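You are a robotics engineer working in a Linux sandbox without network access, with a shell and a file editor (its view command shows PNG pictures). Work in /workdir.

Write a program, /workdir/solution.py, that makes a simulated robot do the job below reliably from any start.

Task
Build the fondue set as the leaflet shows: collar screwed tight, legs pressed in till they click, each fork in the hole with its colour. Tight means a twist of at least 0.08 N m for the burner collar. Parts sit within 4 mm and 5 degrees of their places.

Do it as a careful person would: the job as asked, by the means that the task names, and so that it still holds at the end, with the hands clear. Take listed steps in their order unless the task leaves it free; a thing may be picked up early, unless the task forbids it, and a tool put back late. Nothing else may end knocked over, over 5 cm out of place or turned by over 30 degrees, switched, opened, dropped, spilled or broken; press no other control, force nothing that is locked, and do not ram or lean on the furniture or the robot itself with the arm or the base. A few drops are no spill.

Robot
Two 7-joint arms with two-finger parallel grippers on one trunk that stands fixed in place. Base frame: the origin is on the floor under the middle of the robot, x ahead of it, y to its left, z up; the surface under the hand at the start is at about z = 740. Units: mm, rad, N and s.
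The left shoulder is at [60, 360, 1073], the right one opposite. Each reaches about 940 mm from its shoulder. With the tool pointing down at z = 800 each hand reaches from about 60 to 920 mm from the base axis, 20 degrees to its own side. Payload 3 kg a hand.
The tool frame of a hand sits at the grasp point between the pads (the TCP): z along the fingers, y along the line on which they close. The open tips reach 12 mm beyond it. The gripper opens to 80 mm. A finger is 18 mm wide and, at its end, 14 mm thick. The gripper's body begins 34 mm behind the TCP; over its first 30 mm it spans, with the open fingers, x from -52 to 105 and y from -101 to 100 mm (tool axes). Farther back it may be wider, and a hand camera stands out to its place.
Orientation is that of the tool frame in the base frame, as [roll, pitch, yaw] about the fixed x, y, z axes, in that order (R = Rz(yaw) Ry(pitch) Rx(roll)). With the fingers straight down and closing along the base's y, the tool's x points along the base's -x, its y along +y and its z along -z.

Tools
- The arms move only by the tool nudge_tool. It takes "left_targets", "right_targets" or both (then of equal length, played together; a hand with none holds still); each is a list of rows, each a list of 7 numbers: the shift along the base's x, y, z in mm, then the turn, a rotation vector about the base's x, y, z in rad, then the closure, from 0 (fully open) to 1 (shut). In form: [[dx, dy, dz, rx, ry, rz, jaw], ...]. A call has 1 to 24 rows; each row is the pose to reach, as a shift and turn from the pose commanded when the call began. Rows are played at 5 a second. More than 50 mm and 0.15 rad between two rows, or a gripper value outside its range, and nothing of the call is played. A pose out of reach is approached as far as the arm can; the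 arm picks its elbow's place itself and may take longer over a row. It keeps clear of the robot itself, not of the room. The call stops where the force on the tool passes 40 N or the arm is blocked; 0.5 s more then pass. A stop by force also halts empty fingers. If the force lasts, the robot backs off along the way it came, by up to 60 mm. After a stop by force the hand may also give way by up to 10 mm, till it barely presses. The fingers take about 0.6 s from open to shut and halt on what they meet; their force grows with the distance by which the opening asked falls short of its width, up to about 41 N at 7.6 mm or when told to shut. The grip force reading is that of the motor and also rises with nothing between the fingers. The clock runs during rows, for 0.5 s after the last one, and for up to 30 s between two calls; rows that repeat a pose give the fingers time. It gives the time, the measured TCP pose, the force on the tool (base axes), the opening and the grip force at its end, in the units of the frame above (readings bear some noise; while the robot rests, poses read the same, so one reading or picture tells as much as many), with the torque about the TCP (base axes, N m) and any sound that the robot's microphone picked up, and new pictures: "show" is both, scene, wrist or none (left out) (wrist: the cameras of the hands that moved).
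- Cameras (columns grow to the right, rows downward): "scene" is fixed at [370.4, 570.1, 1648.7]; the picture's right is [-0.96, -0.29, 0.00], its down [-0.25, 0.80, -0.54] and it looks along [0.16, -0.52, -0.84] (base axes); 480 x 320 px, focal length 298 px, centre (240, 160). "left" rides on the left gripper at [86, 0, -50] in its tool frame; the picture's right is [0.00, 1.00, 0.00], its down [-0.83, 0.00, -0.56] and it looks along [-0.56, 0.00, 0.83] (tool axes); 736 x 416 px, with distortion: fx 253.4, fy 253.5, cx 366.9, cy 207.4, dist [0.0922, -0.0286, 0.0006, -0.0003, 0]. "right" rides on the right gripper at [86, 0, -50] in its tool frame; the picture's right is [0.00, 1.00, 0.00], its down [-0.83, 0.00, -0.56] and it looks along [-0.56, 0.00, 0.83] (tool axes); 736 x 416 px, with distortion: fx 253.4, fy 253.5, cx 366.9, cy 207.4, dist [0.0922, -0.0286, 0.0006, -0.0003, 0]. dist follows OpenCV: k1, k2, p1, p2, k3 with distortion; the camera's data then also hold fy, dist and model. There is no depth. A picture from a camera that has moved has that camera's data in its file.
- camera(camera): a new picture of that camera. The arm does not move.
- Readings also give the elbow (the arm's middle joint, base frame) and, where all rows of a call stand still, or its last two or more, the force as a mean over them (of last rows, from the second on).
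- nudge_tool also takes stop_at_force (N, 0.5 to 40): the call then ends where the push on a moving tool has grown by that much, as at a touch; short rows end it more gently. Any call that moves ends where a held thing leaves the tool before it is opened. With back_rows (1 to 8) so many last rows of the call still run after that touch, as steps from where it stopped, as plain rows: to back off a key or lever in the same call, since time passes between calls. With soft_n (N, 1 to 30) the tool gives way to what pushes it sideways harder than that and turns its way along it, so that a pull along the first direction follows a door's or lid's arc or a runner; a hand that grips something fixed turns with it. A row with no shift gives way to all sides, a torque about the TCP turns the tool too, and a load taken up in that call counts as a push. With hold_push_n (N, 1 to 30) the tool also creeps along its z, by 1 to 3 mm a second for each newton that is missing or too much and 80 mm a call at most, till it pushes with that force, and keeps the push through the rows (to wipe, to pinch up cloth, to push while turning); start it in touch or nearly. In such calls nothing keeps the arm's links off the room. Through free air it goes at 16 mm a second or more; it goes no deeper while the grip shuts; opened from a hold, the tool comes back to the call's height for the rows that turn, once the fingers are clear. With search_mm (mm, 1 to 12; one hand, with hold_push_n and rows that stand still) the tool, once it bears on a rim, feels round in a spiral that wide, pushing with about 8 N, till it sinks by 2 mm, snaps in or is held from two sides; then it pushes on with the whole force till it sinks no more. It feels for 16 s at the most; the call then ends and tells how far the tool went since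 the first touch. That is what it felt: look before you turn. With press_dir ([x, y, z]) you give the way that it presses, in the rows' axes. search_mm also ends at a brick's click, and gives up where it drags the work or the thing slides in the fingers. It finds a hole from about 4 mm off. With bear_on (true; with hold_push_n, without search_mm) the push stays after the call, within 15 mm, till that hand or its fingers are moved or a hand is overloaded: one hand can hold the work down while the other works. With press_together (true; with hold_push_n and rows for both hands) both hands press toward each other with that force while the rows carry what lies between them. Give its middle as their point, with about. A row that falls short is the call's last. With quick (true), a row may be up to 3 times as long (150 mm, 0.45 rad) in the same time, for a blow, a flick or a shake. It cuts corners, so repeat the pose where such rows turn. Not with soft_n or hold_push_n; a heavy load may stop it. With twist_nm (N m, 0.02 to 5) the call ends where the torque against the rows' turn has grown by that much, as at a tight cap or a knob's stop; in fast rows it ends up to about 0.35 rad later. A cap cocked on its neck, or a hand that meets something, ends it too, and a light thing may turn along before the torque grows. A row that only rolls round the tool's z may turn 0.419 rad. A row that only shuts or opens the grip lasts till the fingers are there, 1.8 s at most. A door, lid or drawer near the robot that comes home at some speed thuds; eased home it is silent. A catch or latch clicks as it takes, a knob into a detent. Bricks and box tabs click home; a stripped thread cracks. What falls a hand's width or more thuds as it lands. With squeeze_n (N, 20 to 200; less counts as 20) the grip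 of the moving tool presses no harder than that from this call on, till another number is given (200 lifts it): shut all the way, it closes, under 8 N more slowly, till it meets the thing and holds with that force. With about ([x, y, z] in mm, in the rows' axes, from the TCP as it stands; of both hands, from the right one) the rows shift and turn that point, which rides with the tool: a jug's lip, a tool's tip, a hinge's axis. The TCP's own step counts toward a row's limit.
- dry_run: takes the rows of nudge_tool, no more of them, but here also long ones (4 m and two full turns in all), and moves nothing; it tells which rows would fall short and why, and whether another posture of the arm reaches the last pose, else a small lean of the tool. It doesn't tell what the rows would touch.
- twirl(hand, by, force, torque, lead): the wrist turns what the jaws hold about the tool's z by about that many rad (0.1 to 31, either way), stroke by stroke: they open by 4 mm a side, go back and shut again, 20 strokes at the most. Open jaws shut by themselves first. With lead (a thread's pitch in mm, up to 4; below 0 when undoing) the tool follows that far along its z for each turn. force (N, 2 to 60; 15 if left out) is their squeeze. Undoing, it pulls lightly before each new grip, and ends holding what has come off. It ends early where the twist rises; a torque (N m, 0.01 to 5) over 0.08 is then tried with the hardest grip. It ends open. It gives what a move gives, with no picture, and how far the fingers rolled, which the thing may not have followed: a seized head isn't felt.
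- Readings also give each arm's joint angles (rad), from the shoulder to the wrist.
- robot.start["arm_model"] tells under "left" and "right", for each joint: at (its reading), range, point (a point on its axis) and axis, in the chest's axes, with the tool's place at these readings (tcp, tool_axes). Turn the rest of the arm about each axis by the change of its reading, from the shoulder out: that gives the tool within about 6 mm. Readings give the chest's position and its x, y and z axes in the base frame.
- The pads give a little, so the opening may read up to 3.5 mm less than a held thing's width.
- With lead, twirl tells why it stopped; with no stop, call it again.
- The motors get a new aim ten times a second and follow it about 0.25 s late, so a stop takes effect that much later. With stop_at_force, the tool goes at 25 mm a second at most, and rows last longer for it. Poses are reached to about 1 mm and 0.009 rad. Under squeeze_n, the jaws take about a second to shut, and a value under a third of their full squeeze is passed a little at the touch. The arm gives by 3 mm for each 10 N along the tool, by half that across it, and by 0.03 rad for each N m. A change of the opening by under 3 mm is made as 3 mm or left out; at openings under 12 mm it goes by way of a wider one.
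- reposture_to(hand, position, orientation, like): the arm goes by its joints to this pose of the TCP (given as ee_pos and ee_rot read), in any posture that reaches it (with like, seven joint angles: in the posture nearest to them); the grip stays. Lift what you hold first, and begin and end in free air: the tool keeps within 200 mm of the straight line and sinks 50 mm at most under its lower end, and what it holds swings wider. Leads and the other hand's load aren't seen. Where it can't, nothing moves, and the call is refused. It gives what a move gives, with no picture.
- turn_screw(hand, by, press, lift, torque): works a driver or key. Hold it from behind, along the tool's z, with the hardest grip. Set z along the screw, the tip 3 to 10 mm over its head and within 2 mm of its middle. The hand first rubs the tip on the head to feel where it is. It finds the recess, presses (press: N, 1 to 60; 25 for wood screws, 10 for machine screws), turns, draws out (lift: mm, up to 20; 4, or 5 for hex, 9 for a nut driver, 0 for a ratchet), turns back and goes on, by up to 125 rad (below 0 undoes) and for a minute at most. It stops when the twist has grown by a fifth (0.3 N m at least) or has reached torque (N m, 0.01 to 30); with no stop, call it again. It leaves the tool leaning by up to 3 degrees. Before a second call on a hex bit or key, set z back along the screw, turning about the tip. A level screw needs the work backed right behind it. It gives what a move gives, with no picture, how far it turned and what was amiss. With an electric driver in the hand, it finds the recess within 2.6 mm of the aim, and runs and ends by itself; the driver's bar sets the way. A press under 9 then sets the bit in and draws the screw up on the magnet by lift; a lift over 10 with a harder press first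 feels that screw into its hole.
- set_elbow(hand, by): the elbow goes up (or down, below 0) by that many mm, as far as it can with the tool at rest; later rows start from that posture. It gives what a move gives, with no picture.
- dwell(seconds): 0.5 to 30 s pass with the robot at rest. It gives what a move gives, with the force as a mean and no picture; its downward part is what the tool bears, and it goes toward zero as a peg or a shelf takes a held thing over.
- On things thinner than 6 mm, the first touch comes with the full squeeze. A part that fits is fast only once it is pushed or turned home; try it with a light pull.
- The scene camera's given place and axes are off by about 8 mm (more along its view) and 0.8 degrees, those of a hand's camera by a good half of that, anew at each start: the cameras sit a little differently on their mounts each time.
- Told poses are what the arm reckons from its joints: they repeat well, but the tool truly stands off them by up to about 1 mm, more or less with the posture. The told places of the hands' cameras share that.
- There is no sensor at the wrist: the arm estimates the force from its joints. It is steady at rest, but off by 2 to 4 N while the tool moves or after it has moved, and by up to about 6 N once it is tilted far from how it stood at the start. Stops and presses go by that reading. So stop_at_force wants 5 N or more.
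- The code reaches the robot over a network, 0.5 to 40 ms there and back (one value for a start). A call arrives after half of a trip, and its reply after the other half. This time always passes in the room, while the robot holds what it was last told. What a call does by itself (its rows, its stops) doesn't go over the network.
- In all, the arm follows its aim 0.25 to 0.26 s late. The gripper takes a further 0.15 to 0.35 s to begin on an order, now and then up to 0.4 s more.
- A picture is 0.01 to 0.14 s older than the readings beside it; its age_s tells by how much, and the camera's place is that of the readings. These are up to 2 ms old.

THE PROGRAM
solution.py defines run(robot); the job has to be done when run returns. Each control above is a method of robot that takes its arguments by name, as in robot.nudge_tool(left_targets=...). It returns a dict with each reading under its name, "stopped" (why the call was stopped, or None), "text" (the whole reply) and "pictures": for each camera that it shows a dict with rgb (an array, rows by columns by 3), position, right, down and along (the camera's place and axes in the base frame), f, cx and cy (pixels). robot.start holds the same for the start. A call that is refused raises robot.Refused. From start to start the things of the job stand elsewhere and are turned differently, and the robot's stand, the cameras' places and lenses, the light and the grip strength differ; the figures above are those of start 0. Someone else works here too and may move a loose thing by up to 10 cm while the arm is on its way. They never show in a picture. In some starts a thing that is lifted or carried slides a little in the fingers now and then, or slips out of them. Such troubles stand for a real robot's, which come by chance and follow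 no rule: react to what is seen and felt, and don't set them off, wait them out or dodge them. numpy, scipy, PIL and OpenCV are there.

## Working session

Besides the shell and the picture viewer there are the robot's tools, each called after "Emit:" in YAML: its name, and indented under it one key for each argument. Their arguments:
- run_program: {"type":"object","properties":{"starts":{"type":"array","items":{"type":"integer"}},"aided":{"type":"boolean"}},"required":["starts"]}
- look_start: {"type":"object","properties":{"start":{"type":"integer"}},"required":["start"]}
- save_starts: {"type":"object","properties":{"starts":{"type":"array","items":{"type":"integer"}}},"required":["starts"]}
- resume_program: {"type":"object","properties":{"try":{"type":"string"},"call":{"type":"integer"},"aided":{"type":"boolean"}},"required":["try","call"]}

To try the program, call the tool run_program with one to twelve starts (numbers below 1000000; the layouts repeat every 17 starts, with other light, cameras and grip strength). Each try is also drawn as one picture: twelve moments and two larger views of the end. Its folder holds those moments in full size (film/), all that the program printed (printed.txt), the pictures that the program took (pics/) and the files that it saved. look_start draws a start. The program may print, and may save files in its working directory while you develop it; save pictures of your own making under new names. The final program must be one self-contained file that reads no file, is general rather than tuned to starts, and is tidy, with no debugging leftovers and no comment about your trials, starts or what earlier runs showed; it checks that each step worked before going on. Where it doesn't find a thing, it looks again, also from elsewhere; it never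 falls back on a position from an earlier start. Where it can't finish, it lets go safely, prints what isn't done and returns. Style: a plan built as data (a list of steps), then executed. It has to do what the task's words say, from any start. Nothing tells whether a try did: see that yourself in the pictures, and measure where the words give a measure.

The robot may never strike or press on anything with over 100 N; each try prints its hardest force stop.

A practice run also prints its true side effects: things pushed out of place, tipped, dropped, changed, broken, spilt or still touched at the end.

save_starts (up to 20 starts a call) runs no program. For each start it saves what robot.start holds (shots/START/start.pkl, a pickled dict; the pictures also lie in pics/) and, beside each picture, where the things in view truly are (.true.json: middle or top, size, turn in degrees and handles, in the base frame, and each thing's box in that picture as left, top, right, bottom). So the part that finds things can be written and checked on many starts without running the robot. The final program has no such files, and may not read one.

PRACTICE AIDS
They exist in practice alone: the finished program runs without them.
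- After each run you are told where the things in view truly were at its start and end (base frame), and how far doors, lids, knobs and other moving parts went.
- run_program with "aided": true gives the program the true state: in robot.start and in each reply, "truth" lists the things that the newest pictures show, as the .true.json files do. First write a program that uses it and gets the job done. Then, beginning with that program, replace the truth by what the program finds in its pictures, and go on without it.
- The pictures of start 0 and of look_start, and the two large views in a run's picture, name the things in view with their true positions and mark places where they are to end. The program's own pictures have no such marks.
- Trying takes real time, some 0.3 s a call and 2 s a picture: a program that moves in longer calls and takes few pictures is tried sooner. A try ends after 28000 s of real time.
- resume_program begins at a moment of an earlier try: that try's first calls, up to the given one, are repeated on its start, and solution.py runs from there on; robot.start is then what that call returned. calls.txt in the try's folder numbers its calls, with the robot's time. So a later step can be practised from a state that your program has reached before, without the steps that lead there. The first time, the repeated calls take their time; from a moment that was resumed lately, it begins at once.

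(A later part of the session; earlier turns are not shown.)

```bash
cd /workdir; cat src/30_arm.py src/40_scene.py
```

```text
# ---------------------------------------------------------------------------------------------- arms

FULL_OPENING = 80.0
TRUNK_FRONT = 200.0
GIVE = 0.5          # of the arm under a push, in mm for each N
FINGER = np.concatenate([box_skin((-9, 0, -6), (9, 14, 12), 3.6), box_skin((-10, 2, -34), (10, 14, -10), 5)])
FINGER[:, 1] *= 1 + (12 - FINGER[:, 2]) / 58
PALM = np.concatenate([
    box_skin((-21, -101, -107), (21, 101, -34), 7), box_skin((-22, -95, -140), (22, 95, -107), 12),
    box_skin((-52, -16, -80), (-21, 16, -36), 6), box_skin((73, -15, -78), (107, 15, -48), 6),
    np.concatenate([box_skin((x, -5, -112 + x / 2), (x + 10, 5, -96 + x / 2)) for x in range(21, 72, 10)])])
# Balls that stand for the arm: a joint, how far back from it along the link, how far aside along its axis, the radius.
LINK_BALLS = np.array([
    (6, 50, 0, 47), (6, 100, 0, 48), (6, 145, 0, 48),
    (5, 0, 0, 56), (5, 0, 45, 56), (5, 0, 82, 53), (5, 60, 70, 52), (5, 120, 60, 52), (5, 180, 35, 58), (5, 240, 5, 60), (5, 300, 0, 60),
    (3, 0, -55, 60), (3, 0, 0, 60), (3, 0, 55, 60), (2, 20, 0, 62), (2, 110, 0, 62), (2, 200, 0, 62)])
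LINK_RADII = LINK_BALLS[:, 3].astype(float)
BALL = unit(box_skin((-1, -1, -1), (1, 1, 1), 0.25))


def hand_skin(opening):
    finger = FINGER + (0, opening / 2, 0)
    return np.r_[finger, finger * (1, -1, 1), PALM]


class Arm:
    """One arm: its readings, its kinematics and the calls that move it."""

    def __init__(self, robot, name, readings):
        self.robot, self.name, self.readings = robot, name, readings
        model = robot.start["arm_model"][name]
        chest = shift(*robot.start["chest position"])
        chest[:3, :3] = np.transpose(robot.start["chest axes"])
        self.points, self.axes = apply(chest, model["point"]), unit(rotate(chest, model["axis"]))
        self.zero, (self.low, self.high) = np.array(model["at"], float), np.transpose(model["range"])
        self.tool_at_zero = chest @ shift(*model["tcp"])
        self.tool_at_zero[:3, :3] = Rotation.from_matrix(chest[:3, :3] @ np.transpose(model["tool_axes"])).as_matrix()
        self.outward = np.sign(self.axes[6] @ self.tool_at_zero[:3, 2])      # the way in which the roll axes point
        self.shoulder = self.points[0]
        self.side = np.sign(self.shoulder[1])
        picture = robot.start["pictures"][name]
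        camera = shift(*picture["position"])
        camera[:3, :3] = Rotation.from_matrix(np.transpose([picture[key] for key in ("right", "down", "along")])).as_matrix()
        self.mount = inverse(self.pose) @ camera
        self.jaw = 0.0
        self.held = self.grip = None        # the thing in the hand, and the tool's pose in that thing's frame
        self.least_opening = 0.0            # below this the fingers have lost it
        self.sounds = ""                    # heard since the thing was gripped

    def reading(self, key):
        return np.array(self.readings[f"{self.name}_{key}"], float)

    @property
    def pose(self):
        pose = shift(*self.reading("ee_pos"))
        pose[:3, :3] = Rotation.from_euler("xyz", self.reading("ee_rot")).as_matrix()
        return pose

    @property
    def joints(self):
        return self.reading("joint angles")

    @property
    def opening(self):
        return float(self.reading("opening"))

    def chain(self, joints):
        """For a stack of postures: a point on each joint's axis, the axes, and the tool's pose."""
        motion, points, axes = np.eye(4), [], []
        for point, axis, angles in zip(self.points, self.axes, (joints - self.zero).T):
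            motion = motion @ shift(*point) @ turn(axis, angles) @ shift(*-point)
            points.append(apply(motion, [point])[:, 0])
            axes.append(rotate(motion, [axis])[:, 0])
        return np.stack(points, 1), np.stack(axes, 1), motion @ self.tool_at_zero

    def links(self, joints):
        """Centres of the balls (LINK_RADII) that stand for the arm behind the gripper."""
        points, axes, _ = self.chain(joints)
        joint, back, aside, _ = LINK_BALLS.T
        return points[:, joint] - self.outward * back[:, None] * axes[:, joint - joint % 2] + aside[:, None] * axes[:, joint]

    def skin(self):
        balls = self.links(self.joints[None])[0, :, None] + LINK_RADII[:, None, None] * BALL
        return np.r_[apply(self.pose, hand_skin(self.opening)), balls.reshape(-1, 3)]

    def track(self, poses, joints, rounds=10):
        """Postures near the given ones for a stack of tool poses, and their leeway to the joints' limits (< 0: out of reach)."""
        low, high = np.maximum(self.low, [-9, -9, -9, 0.5, -9, -9, -9]), self.high
        for k in range(rounds):
            points, axes, tool = self.chain(joints)
            miss = np.c_[(spot(poses) - spot(tool)) / 300, turn_between(tool, poses)][..., None]
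            jacobian = np.concatenate([np.cross(axes, spot(tool)[:, None] - points) / 300, axes], -1).swapaxes(1, 2)
            ease = 0.5 * (np.exp((low - joints) / 0.3) - np.exp((joints - high) / 0.3)) - joints * (0, 0, 0.25, 0, 0.02, 0, 0)
            ease = (np.clip(ease, -0.3, 0.3) * (k < rounds - 4))[..., None]
            gram = jacobian @ jacobian.swapaxes(1, 2) + 1e-3 * np.eye(6)
            step = (ease + jacobian.swapaxes(1, 2) @ np.linalg.solve(gram, miss - jacobian @ ease))[..., 0]
            joints = np.clip(joints + step / np.maximum(1, length(step) / 0.6)[:, None], low - 0.3, high + 0.3)
        return joints, np.where(length(miss[..., 0]) < 0.01, np.minimum(joints - low, high - joints).min(1), -1)

    def solve(self, poses):
        """The easiest posture for each of a stack of tool poses, and its leeway."""
        away = spot(poses) - 150 * poses[:, :3, 2] - self.shoulder
        best, leeway = np.zeros((len(poses), 7)), np.full(len(poses), -2.0)
        for roll in (0.0, 1.5, -1.5):
            todo = np.flatnonzero((leeway < 0.3) & (length(away) < 825) & ((roll == 0) | (poses[:, 2, 2] > -0.9)))
            if not len(todo):
                continue
            joints = np.tile([0.0, 0.2, 0.0, 1.9, roll, 0.9, (self.low[6] + self.high[6]) / 2], (len(todo), 1))
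            joints[:, 0] = np.arctan2(away[todo, 1], away[todo, 0]) * self.outward
            joints[:, 6] += heading(inverse(self.chain(joints)[2]) @ poses[todo]) * self.outward
            joints, found = self.track(poses[todo], joints, 20)
            better = found > leeway[todo] + 0.1
            best[todo[better]], leeway[todo[better]] = joints[better], found[better]
        return best, leeway

    def finds_held_at(self, pose):
        self.held.pose, self.grip = pose, inverse(pose) @ self.pose

    def rows(self, poses, jaw=None):
        start = self.pose
        closure = np.full(len(poses), self.jaw if jaw is None else jaw)
        return np.c_[spot(poses) - spot(start), turn_between(start, poses), closure].tolist()

    def call(self, control, **arguments):
        try:
            reply = getattr(self.robot, control)(**arguments)
        except self.robot.Refused as refusal:
            raise Refusal(f"the {self.name} arm declined: {refusal}") from refusal
        self.readings.update(reply)
        self.sounds += str(reply.get("heard", ""))
        if self.held:
            self.held.pose = self.pose @ inverse(self.grip)
            if self.jaw == 1 and self.opening < self.least_opening:
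                self.held.lost, self.held = True, None
                raise Trouble("it slipped out of the fingers")
        if "leant on" in reply["text"]:
            raise Trouble(f"the {self.name} arm touched something")
        return reply

    def play(self, poses, **options):
        """Moves through the poses, one row each unless that is too long; returns the reply of the last call made."""
        poses = np.concatenate([glide(start, end, 46, eased=False) for start, end in zip([self.pose, *poses], poses)])
        for some in np.array_split(poses, -(-len(poses) // 21)):
            reply = self.call("nudge_tool", **{f"{self.name}_targets": self.rows(some)}, **options)
            if reply["stopped"] or length(spot(self.pose) - spot(some[-1])) > 15:
                break
        return reply

    def is_at(self, pose, mm, rad):
        return length(spot(self.pose) - spot(pose)) < mm and length(turn_between(self.pose, pose)) < rad

    def reaches(self, poses, mm, rad):
        """Moves through free air; tells whether the hand has come that close to the last pose."""
        stopped = self.play(poses)["stopped"]
        if stopped:
            raise Trouble(f"the {self.name} arm was stopped: {stopped}")
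        return self.is_at(poses[-1], mm, rad)

    def move(self, goal, pace=25.0):
        """Moves along a straight line and makes sure that the hand has arrived."""
        if not any(self.reaches(np.r_[glide(self.pose, goal, pace), [goal]], mm, rad) for mm, rad in ((2.5, 0.025), (6, 0.05))):
            raise Trouble(f"the {self.name} arm fell short")

    def feel(self, goal, force=8.0, pace=4.0):
        """Moves slowly toward the goal; tells whether something was met."""
        return bool(self.play(glide(self.pose, goal, pace, eased=False), stop_at_force=force)["stopped"])

    def stay(self, rows, **options):
        return self.call("nudge_tool", **{f"{self.name}_targets": [[0, 0, 0, 0, 0, 0, self.jaw]] * rows}, **options)

    def ease_off(self):
        """Takes back a downward push."""
        for _ in range(3):
            push = self.reading("ft_force")[2]
            if push > 4:
                self.play(raised(self.pose, GIVE * push * np.array([0.5, 1, 1])))

    def set_opening(self, opening, **options):
        self.jaw = float(np.clip(1 - opening / FULL_OPENING, 0, 1))
        return self.stay(3, **options)

    def take_posture(self, joints):
        """Moves the elbow while the tool stays about where it is; the arm may decline."""
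        with suppress(Refusal):
            self.call("reposture_to", hand=self.name, position=self.reading("ee_pos").tolist(),
                      orientation=self.reading("ee_rot").tolist(), like=joints.tolist())


def paced(distance, angle, pace, eased=True):
    """Shares of a way, one for each row, such that no row is longer than pace."""
    count = int(np.ceil(max(distance / pace, angle / (0.003 * max(pace, 20)), 1e-3))) + 2 * eased
    middles = np.arange(count) + 0.5
    steps = np.minimum(1, np.minimum(middles, count - middles) / 2) if eased else np.ones(count)
    return np.cumsum(steps) / steps.sum()


def glide(start, goal, pace, eased=True):
    """Rows along the straight line between two poses."""
    offset, rotation = spot(goal) - spot(start), turn_between(start, goal)
    shares = paced(length(offset), length(rotation), pace, eased)
    return shift(*(spot(start) + shares[:, None] * offset).T) @ turn(rotation, shares) @ shift(*-spot(start)) @ start


# --------------------------------------------------------------------------------------------- scene

@dataclass(eq=False)
class Thing:
    kind: Kind
    pose: np.ndarray
    seat: np.ndarray = None         # once it is built in: its pose in the board's frame
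    lost: bool = False              # it has fallen or been moved, and pose is only where it last was
    doubts: int = 0                 # how often a close look has failed to make it out
    tried: list = field(default_factory=list)       # the arms and grips that have gone for it

    @property
    def cloud(self):
        return apply(self.pose, self.kind.skin)

    @property
    def centre(self):
        return apply(self.pose, [self.kind.middle])[0]


class Scene:
    """The robot, the table and what is known of the things on it."""

    def __init__(self, robot):
        readings = dict(robot.start)
        self.robot = robot
        self.arms = [Arm(robot, name, readings) for name in ("left", "right")]
        self.level = TABLE_LEVEL
        self.floor = TABLE_LEVEL + 130      # the hands stay above this until the things are known
        self.low, self.high = np.array([300.0, -690.0]), np.array([900.0, 700.0])
        self.things, self.board = [], None

    def partner(self, arm):
        return self.arms[arm is self.arms[0]]

    def built(self, *kinds):
        names = [kind.name for kind in kinds]
        return [thing for thing in self.things if thing.seat is not None and (not kinds or thing.kind.name in names)]

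    def loose(self, kind):
        return [thing for thing in self.things if thing.seat is None and thing.kind is kind]

    def others(self, *things):
        return [thing for thing in self.things if thing not in things and (thing.seat is not None or not thing.lost)]

    def place_board(self, pose):
        for thing in self.built():
            thing.pose = pose @ thing.seat

    def add_to_board(self, thing, seat):
        """Notes that a thing is built in, and that the board's edges under it no longer show."""
        thing.pose, thing.seat, edges = self.board.pose @ seat, seat, self.board.kind.edges
        bare = cKDTree(apply(seat, thing.kind.skin)).query(edges[:, :3])[0] > 5
        self.board.kind = replace(BOARD, outlines=[edges[bare]])

    def look(self, arm):
        picture = self.robot.camera(camera=arm.name)["pictures"][arm.name]
        skin = np.concatenate([each.skin() for each in self.arms])
        return View(picture, arm.pose, arm.mount, arm.name, skin[length(skin - spot(arm.pose @ arm.mount)) > 45])

    def expose(self, views, *things):
        """Prepares views for a look at these things: all the others may hide them."""
        clutter = np.concatenate([np.zeros((0, 3))] + [thing.cloud for thing in self.others(*things)])
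        for view in views:
            view.hide_behind(clutter)

    def fit(self, views, guess, *things):
        """Improves a guess about these things; returns its likeness, or None if too little of them shows."""
        self.expose(views, *things)
        if max(view.edge_support(guess.kind.edges, guess.pose)[1] for view in views) < 0.05:
            return None
        guess.veils = {view: view.veil for view in views}
        home_in(views, guess)
        with remounted(views, adjust(views, [guess])):
            return likeness(views, guess.kind, guess.best, close=True)


class Room:
    """What one arm has to keep clear of."""

    def __init__(self, scene, arm, things, mind_partner=True):
        self.scene, self.arm = scene, arm
        self.trees = [(cKDTree(np.concatenate([thing.cloud for thing in things])), 0)] if things else []
        if mind_partner:
            self.trees.append((cKDTree(scene.partner(arm).skin()), 45))

    def distances(self, points, far):
        """From each point to the table, the walls beside and behind it and the things, but far at the most."""
        x, y, z = np.moveaxis(points, -1, 0)
        gaps = np.minimum(np.minimum(z - self.scene.floor, far), np.minimum(y - self.scene.low[1], self.scene.high[0] - x))
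        for tree, berth in self.trees:
            near = ((points > tree.mins - far - berth) & (points < tree.maxes + far + berth)).all(-1)
            gaps[near] = np.minimum(gaps[near], tree.query(points[near], distance_upper_bound=far + berth)[0] - berth)
        return gaps

    def gaps(self, poses, joints, skin, far):
        """The least clearance of the hand's skin and of the arm at each pose."""
        points = apply(poses, skin)
        hand = np.minimum(self.distances(points, far), points[..., 0] - TRUNK_FRONT).min(-1)
        links = self.distances(self.arm.links(joints), far + 80) - LINK_RADII - 9
        return np.minimum(hand, links.min(-1))


# -------------------------------------------------------------------------------------------- travel

def moving_skin(arm):
    skin = hand_skin(arm.opening)[::2]
    return np.r_[skin, apply(inverse(arm.grip), arm.held.kind.skin)] if arm.held else skin


def crossing(arm, start, start_joints, end, end_joints, pace, straight):
    """Rows that turn the tool as the joints would, on a straight line or else on the joints' own arc."""
    offset = spot(end) - spot(start)
    swing = max(np.abs(end_joints - start_joints).max(), length(turn_between(start, end)))
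    shares = np.r_[0, paced(1.3 * length(offset), 1.2 * swing, pace)][:, None]
    joints = start_joints + shares * (end_joints - start_joints)
    poses = arm.chain(joints)[2]
    errors = [np.r_[spot(want) - spot(got), turn_between(got, want)] for want, got in ((start, poses[0]), (end, poses[-1]))]
    errors = (1 - shares) * errors[0] + shares * errors[1]
    places = spot(start) + shares * offset if straight else spot(poses) + errors[:, :3]
    poses = turn(errors[:, 3:]) @ poses
    poses[:, :3, 3] = places
    return poses[1:], joints[1:]


def route(room, goal, posture):
    """The lowest way up, across and down to a goal that keeps its distance: poses, and a posture for each."""
    arm = room.arm
    start, skin = arm.pose, moving_skin(arm)
    margin, pace = (20, 28) if arm.held else (35, 44)
    ends, postures = np.array([start, goal]), np.array([arm.joints, posture])
    allowed = np.minimum(room.gaps(ends, postures, skin, 10), 10) - 2
    best, widest = None, 6
    heights = spot(ends)[:, 2]
    sags = (1, 0.5, 0) if arm.held and np.ptp(heights) > 60 else (0,)
    for rise, sag, (straight, pull) in product((0, 30, 65, 110, 170, 240), sags, ((True, 0), (False, 0), (False, 0.15))):
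        vias = ends.copy()
        vias[:, :2, 3] += pull * (arm.shoulder[:2] + (420, 0) - spot(ends)[:, :2])
        vias[:, 2, 3] = heights.max() + rise + sag * (heights - heights.max())
        tops, leeway = arm.track(vias, postures)
        if leeway.min() < 0.02:
            continue
        up, down = glide(start, vias[0], pace), glide(vias[1], goal, pace)
        rising, sinking = np.linspace(postures[0], tops[0], len(up)), np.linspace(tops[1], posture, len(down))
        across, joints = crossing(arm, vias[0], tops[0], vias[1], tops[1], pace, straight)
        joints, leeway = arm.track(across, joints)
        gap = room.gaps(across, joints, skin, margin).min() if leeway.min() >= 0.02 else 0
        if gap > widest and (np.array([room.gaps(*way, skin, 10).min() for way in ((up, rising), (down, sinking))]) >= allowed).all():
            best, widest = (np.r_[up, across, down], np.r_[rising, joints, sinking]), gap
            if gap >= margin - 1:
                break
    if best is None:
        raise Trouble(f"the {arm.name} arm finds no way")
    return best


def mend_posture(room, planned):
    """Brings the elbow back to where it was planned, if there is room for the swing that this gives the tool."""
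    arm, skin = room.arm, moving_skin(room.arm)
    planned = arm.track(arm.pose[None], planned[None], 4)[0][0]
    if np.abs(arm.joints - planned).max() > 0.25:
        points = apply(arm.chain(np.linspace(arm.joints, planned, 7))[2], skin)
        if length(points - points[0]).max() < room.gaps(arm.pose[None], arm.joints[None], skin, 45)[0] - 8:
            arm.take_posture(planned)
    return np.abs(arm.joints - planned).max() < 0.5


def travel(scene, arm, goal, posture=None):
    """Takes the hand, with what it holds, to a pose in free air. Where the arm strays from the plan, it plans anew."""
    if posture is None:
        posture = arm.solve(goal[None])[0][0]
    room = Room(scene, arm, scene.others(arm.held))
    for _ in range(4):
        poses, postures = route(room, goal, posture)
        swing = np.cumsum(np.abs(np.diff(postures, axis=0)).max(1))
        *stretches, last = np.array_split(np.arange(len(poses)), np.searchsorted(swing, np.arange(0.6, swing[-1] - 0.15, 0.6)) + 1)
        if all(arm.reaches(poses[rows], 12, 0.1) and mend_posture(room, postures[rows[-1]]) for rows in stretches if len(rows)):
            if arm.reaches(np.r_[poses[last], [goal]], 12, 0.1):
                break
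    if length(spot(goal) - spot(arm.pose)) > 20:
        raise Trouble(f"the {arm.name} arm fell short")
    mend_posture(room, posture)
    if not arm.is_at(goal, 2.5, 0.025):
        arm.move(goal, 10)


def park(scene, arm):
    home = shift(370, max(620 * arm.side, scene.low[1] + 190), scene.level + 360) @ DOWN
    if length(spot(arm.pose) - spot(home)) > 20:
        travel(scene, arm, home)


def from_eye(arm, eyes, azimuths, tilts):
    """Tool poses that put the camera at the eyes; at tilt 0 the fingers point down, below 0 the camera looks up more."""
    return shift(*np.moveaxis(np.asarray(eyes, float), -1, 0)) @ turn(Z, azimuths) @ turn(Y, tilts) @ DOWN @ shift(*-spot(arm.mount))


def look_at(scene, arm, point, earlier=(), distances=(150, 210, 280, 360), elevation=0.6):
    """A view of a point from as near as the arm can get, if possible at right angles to the earlier views."""
    azimuth, slope, distance = (grid.ravel() for grid in np.meshgrid(np.arange(24) * np.pi / 12, (0.4, 0.6, 0.85, 1.15), distances))
    sights = np.c_[np.cos(slope) * np.cos(azimuth), np.cos(slope) * np.sin(azimuth), -np.sin(slope)]
    eyes = point - distance[:, None] * sights
    room = Room(scene, arm, scene.others(arm.held))
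    rays = point - np.linspace(45, distance, 50).T[..., None] * sights[:, None]
    costs = distance / 200 + np.abs(slope - elevation) + 5.0 * (room.distances(rays, 9).min(-1) < 9)
    for view in earlier:
        costs += 2.5 * (unit(sights[:, :2]) @ unit((point - spot(view.camera))[:2])) ** 2
    index, swing, tilt = (grid.ravel() for grid in np.meshgrid(np.arange(len(eyes)), (0, 0.6, -0.6), (0.2, 0, -0.35, -0.7)))
    tools = from_eye(arm, eyes[index], azimuth[index] + swing, tilt)
    x, y, depth = (sights[index, None] @ (tools @ arm.mount)[:, :3, :3])[:, 0].T
    costs = costs[index] + 0.4 * np.abs(swing) + 0.3 * np.abs(tilt) + 0.5 * np.abs(y / depth)
    framed = (np.abs(x) < 0.9 * depth) & (y > -0.5 * depth) & (y < 0.25 * depth) & (length(spot(tools) - arm.shoulder) < 950)
    order = np.flatnonzero(framed)[np.argsort(costs[framed])]
    for some in np.array_split(order, len(order) // 60 + 1):
        joints, leeway = arm.solve(tools[some])
        for tool, posture in zip(tools[some][leeway > 0.2], joints[leeway > 0.2]):
            if room.gaps(tool[None], posture[None], moving_skin(arm), 25)[0] >= 25:
                with suppress(Trouble):
                    travel(scene, arm, tool, posture)
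                    return scene.look(arm)
    raise Refusal(f"the {arm.name} camera cannot get a view")


# -------------------------------------------------------------------------------------------- survey

LIKELY = 0.3        # the least likeness that is worth a closer look
PRESENT = 0.42      # the least likeness, in close views, of a part that is where it should be
SURE = 0.5          # the likeness at which a part that is searched for needs no second look
INVENTORY = [(POT, 1), (RING, 1), (RAIL, 1), (BOWL, 3), (LEAFLET, 1), (LEG_BLOCK, 1), *((kind, 1) for kind in FORKS.values()),
             (CUP, 1), (BURNER, 1), (COLLAR, 1), (SNUFFER, 1)]


def nearest_arm(scene, point):
    arm = min(scene.arms, key=lambda each: length(point - each.shoulder))
    park(scene, scene.partner(arm))
    return arm


def sweep_table(scene, aside=0):
    """Views of the whole table."""
    views = []
    for arm, (inner, outer) in zip(scene.arms, ((90, 400), (-200, -540))):
        park(scene, scene.partner(arm))
        for x, y, tilt in ((430, inner, 0.25), (590, inner, 0.03), (590, outer, 0.03), (430, outer, 0.25)):
            eye = x + abs(aside) / 2, max(y + aside, scene.low[1] + 150), scene.level + 315
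            travel(scene, arm, from_eye(arm, eye, 0, tilt))
            views.append(scene.look(arm))
    scene.expose(views)
    return views


def calibrate_cameras(scene, rough):
    """Looks at the board from all sides with both cameras; tells whether the views agree on it."""
    views = []
    for arm in scene.arms[::-1]:
        park(scene, scene.partner(arm))
        target = spot(rough) + (-20, 40 * arm.side, 0)
        azimuth = np.arctan2(*(target - arm.shoulder)[1::-1])
        for swing, tilt, distance in ((0, -0.35, 280), (-1.2, 0, 250), (0, 0.3, 250), (1.2, 0, 250)):
            tool = from_eye(arm, target, azimuth + swing * arm.side, tilt)
            tool = shift(*-distance * (tool @ arm.mount)[:3, 2]) @ tool
            tool = raised(tool, max(0, scene.floor + 35 - spot(tool)[2]))
            if arm.solve(tool[None])[1][0] > 0.1:
                travel(scene, arm, tool)
                views.append(scene.look(arm))
    scene.expose(views)
    merit, pose, mounts = calibrate(views, [rough, rough @ turn(Z, np.pi)])
    if merit > 0.45:
        for arm in scene.arms:
            arm.mount = mounts[arm.name]
        scene.board = Thing(BOARD, pose, np.eye(4))
        scene.things.append(scene.board)
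        scene.level = spot(pose)[2] - BOARD_TOP
    return scene.board is not None


def find(scene, views, kind, count):
    """The poses of count parts of a kind; where the views leave doubt, it takes closer ones and adds them."""
    rest, low, high = shift(z=scene.level) @ kind.rests[0], scene.low + (5, 30), scene.high - 30
    for attempt in range(3):
        scene.expose(views)
        found = search(views, kind, rest, low, high, count + 1)
        merits = [merit for merit, _ in found] + [0] * (count + 1)
        if merits[count - 1] > max(SURE - 0.06 * attempt, merits[count] * (1.1 - 0.05 * attempt)):
            return [pose for _, pose in found[:count]]
        for merit, pose in found[count - 1:] if merits[count - 1] > LIKELY else ():
            if merit > merits[count - 1] - 0.1:
                point = apply(pose, [kind.middle])[0]
                views.append(look_at(scene, nearest_arm(scene, point), point, views[-1:] * attempt, (250, 320, 400), 1.0))
        if merits[count - 1] <= LIKELY:
            views += sweep_table(scene, (70, -70, 35)[attempt])
    raise Trouble(f"the {kind.name} cannot be found")


def survey(scene):
    """Calibrates the cameras and finds everything on the table."""
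    for aside in (0, 70, -70):
        views = sweep_table(scene, aside)
        low, high = table_outline(views, scene.level)
        if any(calibrate_cameras(scene, pose) for _, pose in search(views, BOARD, shift(z=scene.level + BOARD_TOP), low, high, 2)):
            break
    else:
        raise Trouble("the board cannot be found")
    for view in views:
        view.mount = next(arm.mount for arm in scene.arms if arm.name == view.hand)
    scene.low, scene.high = table_outline(views, scene.level)
    for kind, count in INVENTORY:
        for pose in find(scene, views, kind, count):
            scene.things.append(Thing(kind, pose))
            if kind is LEG_BLOCK:
                scene.things += [Thing(LEG, pose @ hole) for hole in BLOCK_HOLES]
    racks = np.array([scene.loose(kind)[0].pose for kind in FORKS.values()]) @ inverse(FORK_IN_RACK)
    scene.things.append(Thing(FORK_RACK, shift(*np.median(spot(racks), 0)) @ turn(Z, np.median(heading(racks)))))
    scene.floor = scene.level
```

```bash
cd /workdir; cat src/50_grips.py src/60_skills.py
```

```text
# --------------------------------------------------------------------------------------------- grips

@dataclass(eq=False)
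class Grip:
    pose: np.ndarray                # the tool's pose in the part's frame
    width: float                    # of the part between the pads
    opening: float                  # of the fingers on the way in and out
    cost: float


def grips(places, tips, width, spare, yaws=(0,), tilts=(0, 0.3, -0.3), cost=0.0):
    """Grips at each of the places (poses on the part's foot), with the fingertips at the height tips."""
    return [Grip(place @ shift(z=tips + 12 * np.cos(tilt) + 9 * abs(np.sin(tilt))) @ turn(Z, yaw) @ turn(Y, tilt) @ DOWN,
                 width, width + spare, cost + 1.5 * abs(tilt)) for place, yaw, tilt in product(places, yaws, tilts)]


def rim(radius, *degrees):
    """Places on a circle, with their y along the radius."""
    return [turn(Z, np.radians(angle - 90)) @ shift(y=radius) for angle in degrees]


def slant_grips(heights, degrees, cost):
    """Grips on a fork's handle, from along it (0 degrees) to across it; above 0 the camera is on the side of the cap."""
    return [Grip(shift(z=height) @ turn(Y, np.radians(angle)) @ DOWN @ shift(z=-4), 12.3, 19.3, cost + max(height - 170, 0) / 80)
            for height, angle in product(heights, degrees)]


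def lying_grips(heights, tilts, cost, yaws=(0, np.pi)):
    """Grips on a leg or a fork that lies on a top, with the fingertips just clear of that."""
    return [replace(grip, pose=inverse(shift(height, 0, 6.2) @ LYING) @ grip.pose)
            for height, grip in product(heights, grips(MIDDLE, 1.7, 12.4, 14, yaws, tilts, cost))]


MIDDLE, BOTH_WAYS = [np.eye(4)], (0, np.pi)
GRIPS = {
    BURNER: grips(MIDDLE, 15, 53, 16, np.radians([0, 30, -30, 180, 150, -150])),
    CUP: grips(MIDDLE, 25, 44, 16),
    COLLAR: grips(MIDDLE, 11, 58, 16, tilts=(0,)) + grips(MIDDLE, 11, 58, 16, tilts=(0.3, -0.3), cost=20),
    SNUFFER: grips(MIDDLE, 12, 16, 16),
    LEG: grips(MIDDLE, 68, 12.4, 14, tilts=(0, 0.25, -0.25)) + lying_grips((78,), (0, 0.35, -0.35, 0.7, -0.7), 2),
    RING: grips(rim(60, 22.5, 67.5), 2, 32, 14, BOTH_WAYS, (0, 0.15, -0.15)),
    POT: grips(rim(70.5, 45, -45), 52, 3, 16, BOTH_WAYS) + grips(rim(70.5, 67.5, -67.5, 112.5, -112.5, 135, -135, 180), 52, 3, 16, BOTH_WAYS, cost=0.3),
    BOWL: grips(MIDDLE, 25, 56, 12, tilts=(0, 0.3, -0.3, 0.55, -0.55, 0.8, -0.8))
    + grips(rim(26.4, 90), 27, 3, 12, BOTH_WAYS, cost=0.4),
    RAIL: [grip for x in (0, -20, -40, -55, -70, -85, 40, 55, 70, 85)
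           for grip in grips([shift(x)], 24, 44, 14, BOTH_WAYS, (0, 0.35, -0.35, 0.6, -0.6, 0.8, -0.8), abs(x) / 30)],
    # At 74 degrees the hand's camera sees the tines and the hole between the fingers.
    **dict.fromkeys(FORKS.values(), slant_grips((203, 188, 170, 152, 137), (74,), 0) + lying_grips((200, 175, 150), (-0.28,), 0.8, (0,))
                    + slant_grips((200, 145), (105, 90, 60, 45, -90, -70, -50), 3) + lying_grips((200, 150), (0, 0.5, -0.5), 3.5)),
}
GRIPS[RAIL] += [replace(grip, pose=grip.pose @ turn(X, side), cost=grip.cost + 1.5)
                for grip in GRIPS[RAIL] if grip.pose[2, 2] < -0.9 for side in (0.12, -0.12)]
GRIPS = {kind: [grip for grip in choice if cKDTree(kind.skin).query(apply(grip.pose, PALM))[0].min() > 4] for kind, choice in GRIPS.items()}
STANDOFF = 100.0
LEAST_SPARE = 6.0       # by so much the fingers are wider open than the part, where there is no room for more


class Stance:
    """The ways in which an arm might hold a part at one pose: each grip with each turn that leaves the part the same.

    The costs come from the joints at first; the clearance is added only for the ways that get checked.
    """

    def __init__(self, room, kind, pose, choice, tried=()):
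        self.room, self.choice = room, choice
        count = kind.folds or 24
        self.poses = pose @ turn(Z, np.arange(count) * 2 * np.pi / count)
        self.tools = self.poses @ np.array([grip.pose for grip in choice])[:, None]
        self.costs, self.checked = np.full(self.tools.shape[:2], np.inf), set()
        self.postures = np.zeros(self.costs.shape + (2, 7))
        level = (self.tools[..., 2, 2] < 0.15) & (np.abs(self.tools[..., 2, 1]) < 0.13)
        if level.any():
            arm, tools = room.arm, self.tools[level]
            joints, leeway = arm.solve(tools)
            above, leeway_above = arm.track(raised(tools, STANDOFF), joints)
            leeway = np.minimum(leeway, leeway_above + 0.02)
            costs = 5 * np.maximum(0.35 - leeway, 0) + 0.1 * np.abs(joints[:, 6] - (arm.low[6] + arm.high[6]) / 2) - 0.2 * joints[:, 3]
            costs += 0.003 * np.maximum(-arm.side * spot(tools)[:, 1] - 100, 0)
            self.costs[level], self.postures[level] = np.where(leeway > 0.06, costs + 0.6, np.inf), np.stack([joints, above], 1)
        self.costs += [[0.8 * tried.count((room.arm, grip))] for grip in choice]

    def check(self, way):
        """Adds the clearance to the cost of a way; tells whether that was news."""
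        if way in self.checked:
            return False
        self.checked.add(way)
        heights = np.array([3, 12, 35, 65, STANDOFF])
        low, high = self.postures[way]
        skin = hand_skin(self.choice[way[0]].width + LEAST_SPARE)
        gaps = self.room.gaps(raised(self.tools[way], heights), low + np.outer(heights / STANDOFF, high - low), skin, 12)
        clear = gaps.min() >= 2 and apply(self.tools[way], skin)[:, 2].min() > self.room.scene.floor + 0.5
        self.costs[way] += 0.2 * (12 - gaps[1:].min()) + max(4 - gaps.min(), 0) if clear else np.inf
        return True


@dataclass
class Hold:
    """A way to hold a part at a pose."""
    arm: Arm
    grip: Grip
    pose: np.ndarray
    posture: np.ndarray             # of the arm, STANDOFF above that
    cost: float


def cheapest(*stances):
    """The Hold at the first stance whose grip suits all the stances best, or None."""
    first = stances[0]
    while True:
        totals = sum(stance.costs.min(1) for stance in stances) + [grip.cost for grip in first.choice]
        best = np.argmin(totals)
        if np.isinf(totals[best]):
            return None
        ways = [(best, np.argmin(stance.costs[best])) for stance in stances]
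        if not any([stance.check(way) for stance, way in zip(stances, ways)]):
            return Hold(first.room.arm, first.choice[best], first.poses[ways[0][1]], first.postures[ways[0]][1], totals[best])


def best_of(holds):
    return min(filter(None, holds), key=lambda hold: hold.cost, default=None)


def free_spots(scene, thing, wish):
    """Poses in which the thing could rest on a clear part of the table, the nearest to a wished place first."""
    kind = thing.kind
    rest = kind.rests[0] if kind not in (LEG, *FORKS.values()) else kind.rests[1]
    yaws = np.arange(1 if kind.folds != 1 and lean(rest) < 0.1 else 12) * np.pi / 6
    x, y, yaw = (grid.ravel() for grid in np.meshgrid(np.arange(scene.low[0] + 50, 820, 35), np.arange(-560, 600, 35), yaws))
    poses = shift(x, y, scene.level) @ turn(Z, yaw) @ shift(*-apply(rest, [kind.middle])[0, :2]) @ rest
    outline = apply(poses, kind.skin[::1 + len(kind.skin) // 40])
    tree = cKDTree(np.concatenate([other.cloud[::3, :2] for other in scene.others(thing)]))
    gaps = np.minimum(tree.query(outline[..., :2], distance_upper_bound=50)[0], outline[..., 0] - scene.low[0]).min(-1).clip(0, 50)
    costs = length(np.c_[x, y] - wish[:2]) - 4 * gaps
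    return poses[gaps > 22][np.argsort(costs[gaps > 22])]


def plan_carry(scene, thing, goal, later=None):
    """How to take a thing to its goal: (Hold, None), or (Hold, pose on the table) if it has to be set down first.

    With later, the other things as they will stand by then, only such a first move is meant for now.
    """
    def stances(rooms, pose, tried=()):
        return [Stance(room, thing.kind, pose, GRIPS[thing.kind], tried) for room in rooms]

    now, then = ([Room(scene, arm, things, mind_partner=False) for arm in scene.arms]
                 for things in (scene.others(thing), later or scene.others(thing)))
    picks, puts = stances(now, thing.pose, thing.tried), stances(then, goal)
    direct = best_of(map(cheapest, stances(then, thing.pose) if later else picks, puts))
    firsts, lasts = best_of(map(cheapest, picks)), best_of(map(cheapest, puts))
    if not firsts or not lasts:
        raise Trouble(f"no hand can {'put it in place' if firsts else 'take it'}")
    best, stop, worth = direct, None, direct.cost - 1.2 if direct else np.inf
    spots = free_spots(scene, thing, (thing.centre + spot(goal)) / 2 - (80, 0, 0))
    for tried, index in enumerate(index for index in (np.arange(90) ** 1.6).astype(int) if index < len(spots)):
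        if worth < lasts.cost + 0.7 + 0.05 * tried:
            break
        stops = stances(then, spots[index])
        second = best_of(map(cheapest, stops, puts))
        if second and second.cost < worth:
            first = best_of(map(cheapest, picks, stances(now, spots[index]) if later else stops))
            if first and first.cost - firsts.cost < worth:
                best, stop, worth = first, spots[index], max(second.cost, first.cost - firsts.cost)
    if not best:
        raise Trouble("there is no way to carry it")
    return best, stop


# -------------------------------------------------------------------------------------------- skills

def track(scene, thing, views, mm=4.0, least=PRESENT):
    """Refits a thing near where it was; tells whether it may still be there."""
    guess = Guess(thing.kind, thing.pose, (mm, mm, 0.7, 0.005, 0.005, mm / thing.kind.radius))
    merit = scene.fit(views, guess, thing)
    if merit and merit > least:
        thing.pose = guess.best
    return merit is None or merit > least


def find_again(scene, thing):
    """Searches around the place where a thing was, then all over the table."""
    kind, point, views = thing.kind, np.r_[thing.centre[:2], scene.level + 20], []
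    known = scene.things
    scene.things = scene.others(thing, *scene.built() * (thing is scene.board))
    try:
        for attempt in range(4):
            reach = 170 if attempt < 3 else 2000
            views += sweep_table(scene) if attempt == 3 else [look_at(scene, nearest_arm(scene, point), point, views[-1:], (280, 340, 400), 1.1)]
            scene.expose(views)
            low, high = np.maximum(point[:2] - reach - kind.radius, scene.low), np.minimum(point[:2] + reach + kind.radius, scene.high)
            found = [each for rest in kind.rests for each in search(views, kind, shift(z=scene.level) @ rest, low, high, 1)]
            merit, pose = max(found, key=lambda each: each[0], default=(0, None))
            if merit > SURE - 0.04 * attempt:
                thing.pose, thing.lost = pose, False
                return
        raise Trouble(f"the {kind.name} cannot be found")
    finally:
        scene.things = known
        scene.place_board(scene.board.pose)


def refresh(scene, view, *known):
    """Refits the loose things near the camera, which may have been nudged."""
    for thing in scene.others(*known):
        if thing.seat is None and thing.kind.outlines and length(thing.centre - spot(view.camera)) < 260:
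            track(scene, thing, [view], 1.5, SURE)


def gauge_grip(scene, arm, views):
    """Measures how the held thing lies in the fingers, where it may have slid down or swung; returns the guess that fits."""
    thing, tool = arm.held, arm.pose
    scene.expose(views, thing)

    def shown(poses):
        return sum(view.edge_support(thing.kind.edges, poses)[1] for view in views)

    def fairness(poses):
        return np.minimum(1, shown(poses) / (shown(thing.pose) + 1e-6))

    drop, swing = (grid.ravel() for grid in np.meshgrid(np.arange(-6, 36, 1.5), np.arange(-16, 17) * 0.025))
    poses = tool @ shift(*np.outer(unit(-tool[2, :3] * (1, 0, 1)), drop)) @ turn(Y, swing) @ inverse(arm.grip)
    slid = poses[np.argmax(likeness(views, thing.kind, poses, close=True) * fairness(poses))]
    slack = np.array((2, 0.7, 2, 0.05, 0.04, 0.07) if arm.opening < 8 else (1.5, 0.5, 1.5, 0.012, 0.025, 0.012))
    kept = Guess(thing.kind, thing.pose, slack * (1 if arm.opening < 8 or len(views) > 1 else (0.3, 1, 0.3, 0.7, 0.3, 0.7)), frame=tool)
    moved = Guess(thing.kind, slid, slack, frame=tool)
    merits = [(scene.fit(views, guess, thing) or 0) * fairness(guess.best) - doubt for guess, doubt in ((kept, 0), (moved, 0.1))]
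    guess = moved if merits[1] > max(merits[0], PRESENT - 0.05) else kept
    if max(merits) > LIKELY:
        arm.finds_held_at(guess.best)
    return guess


def take_hold(scene, thing, hold):
    """Comes down on a thing, looking at it all the way, and grips it."""
    arm, grip = hold.arm, hold.grip
    park(scene, scene.partner(arm))
    thing.pose = planned = hold.pose
    thing.tried.append((arm, grip))
    arm.set_opening(grip.opening)
    travel(scene, arm, raised(planned @ grip.pose, STANDOFF), hold.posture)
    above, views = thing.cloud[:, 2].max() - spot(planned @ grip.pose)[2] + 24, []
    for height in (above, 0, 0):
        views = views[-1:] + [scene.look(arm)]
        there = track(scene, thing, views[-1:], least=PRESENT - 0.07 * thing.doubts)
        if not there or length(thing.centre - apply(planned, [thing.kind.middle])[0]) > 10:
            thing.lost, thing.doubts = True, thing.doubts + 1
            raise Trouble("it is not where it was")
        track(scene, thing, views, 1.5)
        goal = raised(thing.pose @ grip.pose, height)
        if height:
            refresh(scene, views[-1], thing)
            arm.move(goal)
        elif length(spot(goal) - spot(arm.pose)) > 1.5:
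            over = raised(goal, spot(arm.pose)[2] - spot(goal)[2])
            if length(spot(over) - spot(arm.pose)) > 1.5:
                arm.move(over, 5)
            if arm.feel(goal):
                thing.lost = True
                raise Trouble("the fingers met something")
    arm.set_opening(0, squeeze_n=20 if thing.kind is CUP else 200)
    if not max(grip.width - 5, 1.5) < arm.opening < grip.width + 4:
        arm.set_opening(grip.opening)
        thing.lost = True
        raise Trouble("the fingers missed it")
    taken = inverse(thing.pose) @ arm.pose
    taken = taken @ shift(y=spot(inverse(taken) @ grip.pose)[1])
    arm.grip = swung(taken, np.cross(taken[:3, 1], unit(grip.pose[:3, 1] * (1, 1, 0))), spot(taken))
    arm.held, arm.least_opening, arm.sounds = thing, max(arm.opening - 8, 1.2), ""


def pick(scene, thing, hold):
    take_hold(scene, thing, hold)
    hold.arm.move(raised(hold.arm.pose, 35), 12)
    view = scene.look(hold.arm)
    gauge_grip(scene, hold.arm, [view])
    refresh(scene, view, thing)


def hold_at(scene, arm, goal):
    """How the arm can put the held thing at a goal as it lies in the fingers, or None."""
    room = Room(scene, arm, scene.others(arm.held), mind_partner=False)
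    return cheapest(Stance(room, arm.held.kind, goal, [Grip(arm.grip, arm.opening - 2, arm.opening, 0)]))


def bring_over(scene, arm, goal, height):
    """Carries the held thing to a height above its goal; returns the goal, turned as suits the arm."""
    hold = hold_at(scene, arm, goal)
    if not hold:
        raise Trouble("it cannot be put there as it lies in the fingers")
    travel(scene, arm, raised(hold.pose @ arm.grip, height), hold.posture)
    gauge_grip(scene, arm, [scene.look(arm)])
    return hold.pose


def let_go(arm):
    """Opens the fingers a little and lifts them clear."""
    thing, arm.held = arm.held, None
    if arm.jaw == 1:
        arm.set_opening(arm.opening + (24 if thing.kind in FORKS.values() else 12))
    arm.move(raised(arm.pose, thing.cloud[:, 2].max() - spot(arm.pose)[2] + 60), 15)


def set_down(scene, arm, goal):
    """Puts the held thing on the table."""
    goal = bring_over(scene, arm, goal, 25)
    arm.move(raised(goal @ arm.grip, 8))
    arm.feel(raised(goal @ arm.grip, -4), 6, 2)
    arm.held.pose, arm.held.tried = goal, []
    let_go(arm)


def put_aside(scene, arm):
    """Frees the hand: puts what it holds on the nearest clear part of the table that it can reach."""
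    thing = arm.held
    spots = free_spots(scene, thing, thing.centre)
    goals = (goal for goal in spots[(np.arange(120) ** 1.5).astype(int) % len(spots)] if hold_at(scene, arm, goal))
    for _, goal in zip(range(3), goals):
        with suppress(Trouble):
            return set_down(scene, arm, goal)
        if not arm.held:
            return
    arm.feel(raised(arm.pose, scene.level - thing.cloud[:, 2].min() - 5), 6)
    thing.lost = True
    let_go(arm)


def regain(scene):
    """After a mishap: lifts the hands, finds what has been lost and puts down what is still held."""
    for arm in scene.arms:
        if Room(scene, arm, scene.others(arm.held)).gaps(arm.pose[None], arm.joints[None], moving_skin(arm), 20)[0] < 20:
            with suppress(Trouble):
                arm.move(raised(arm.pose, 60), 12)
    for thing in list(scene.things):
        if thing.lost:
            find_again(scene, thing)
    for arm in scene.arms:
        if arm.held:
            put_aside(scene, arm)


def persist(scene, action, *arguments, attempts=7):
    """Does an action, with fresh attempts after mishaps."""
    for attempt in range(attempts):
        try:
            if attempt or any(thing.lost for thing in scene.things) or any(arm.held for arm in scene.arms):
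                regain(scene)
            return action(scene, *arguments)
        except Trouble as trouble:
            print(f"mishap: {trouble}")
            if attempt == attempts - 1:
                raise
```

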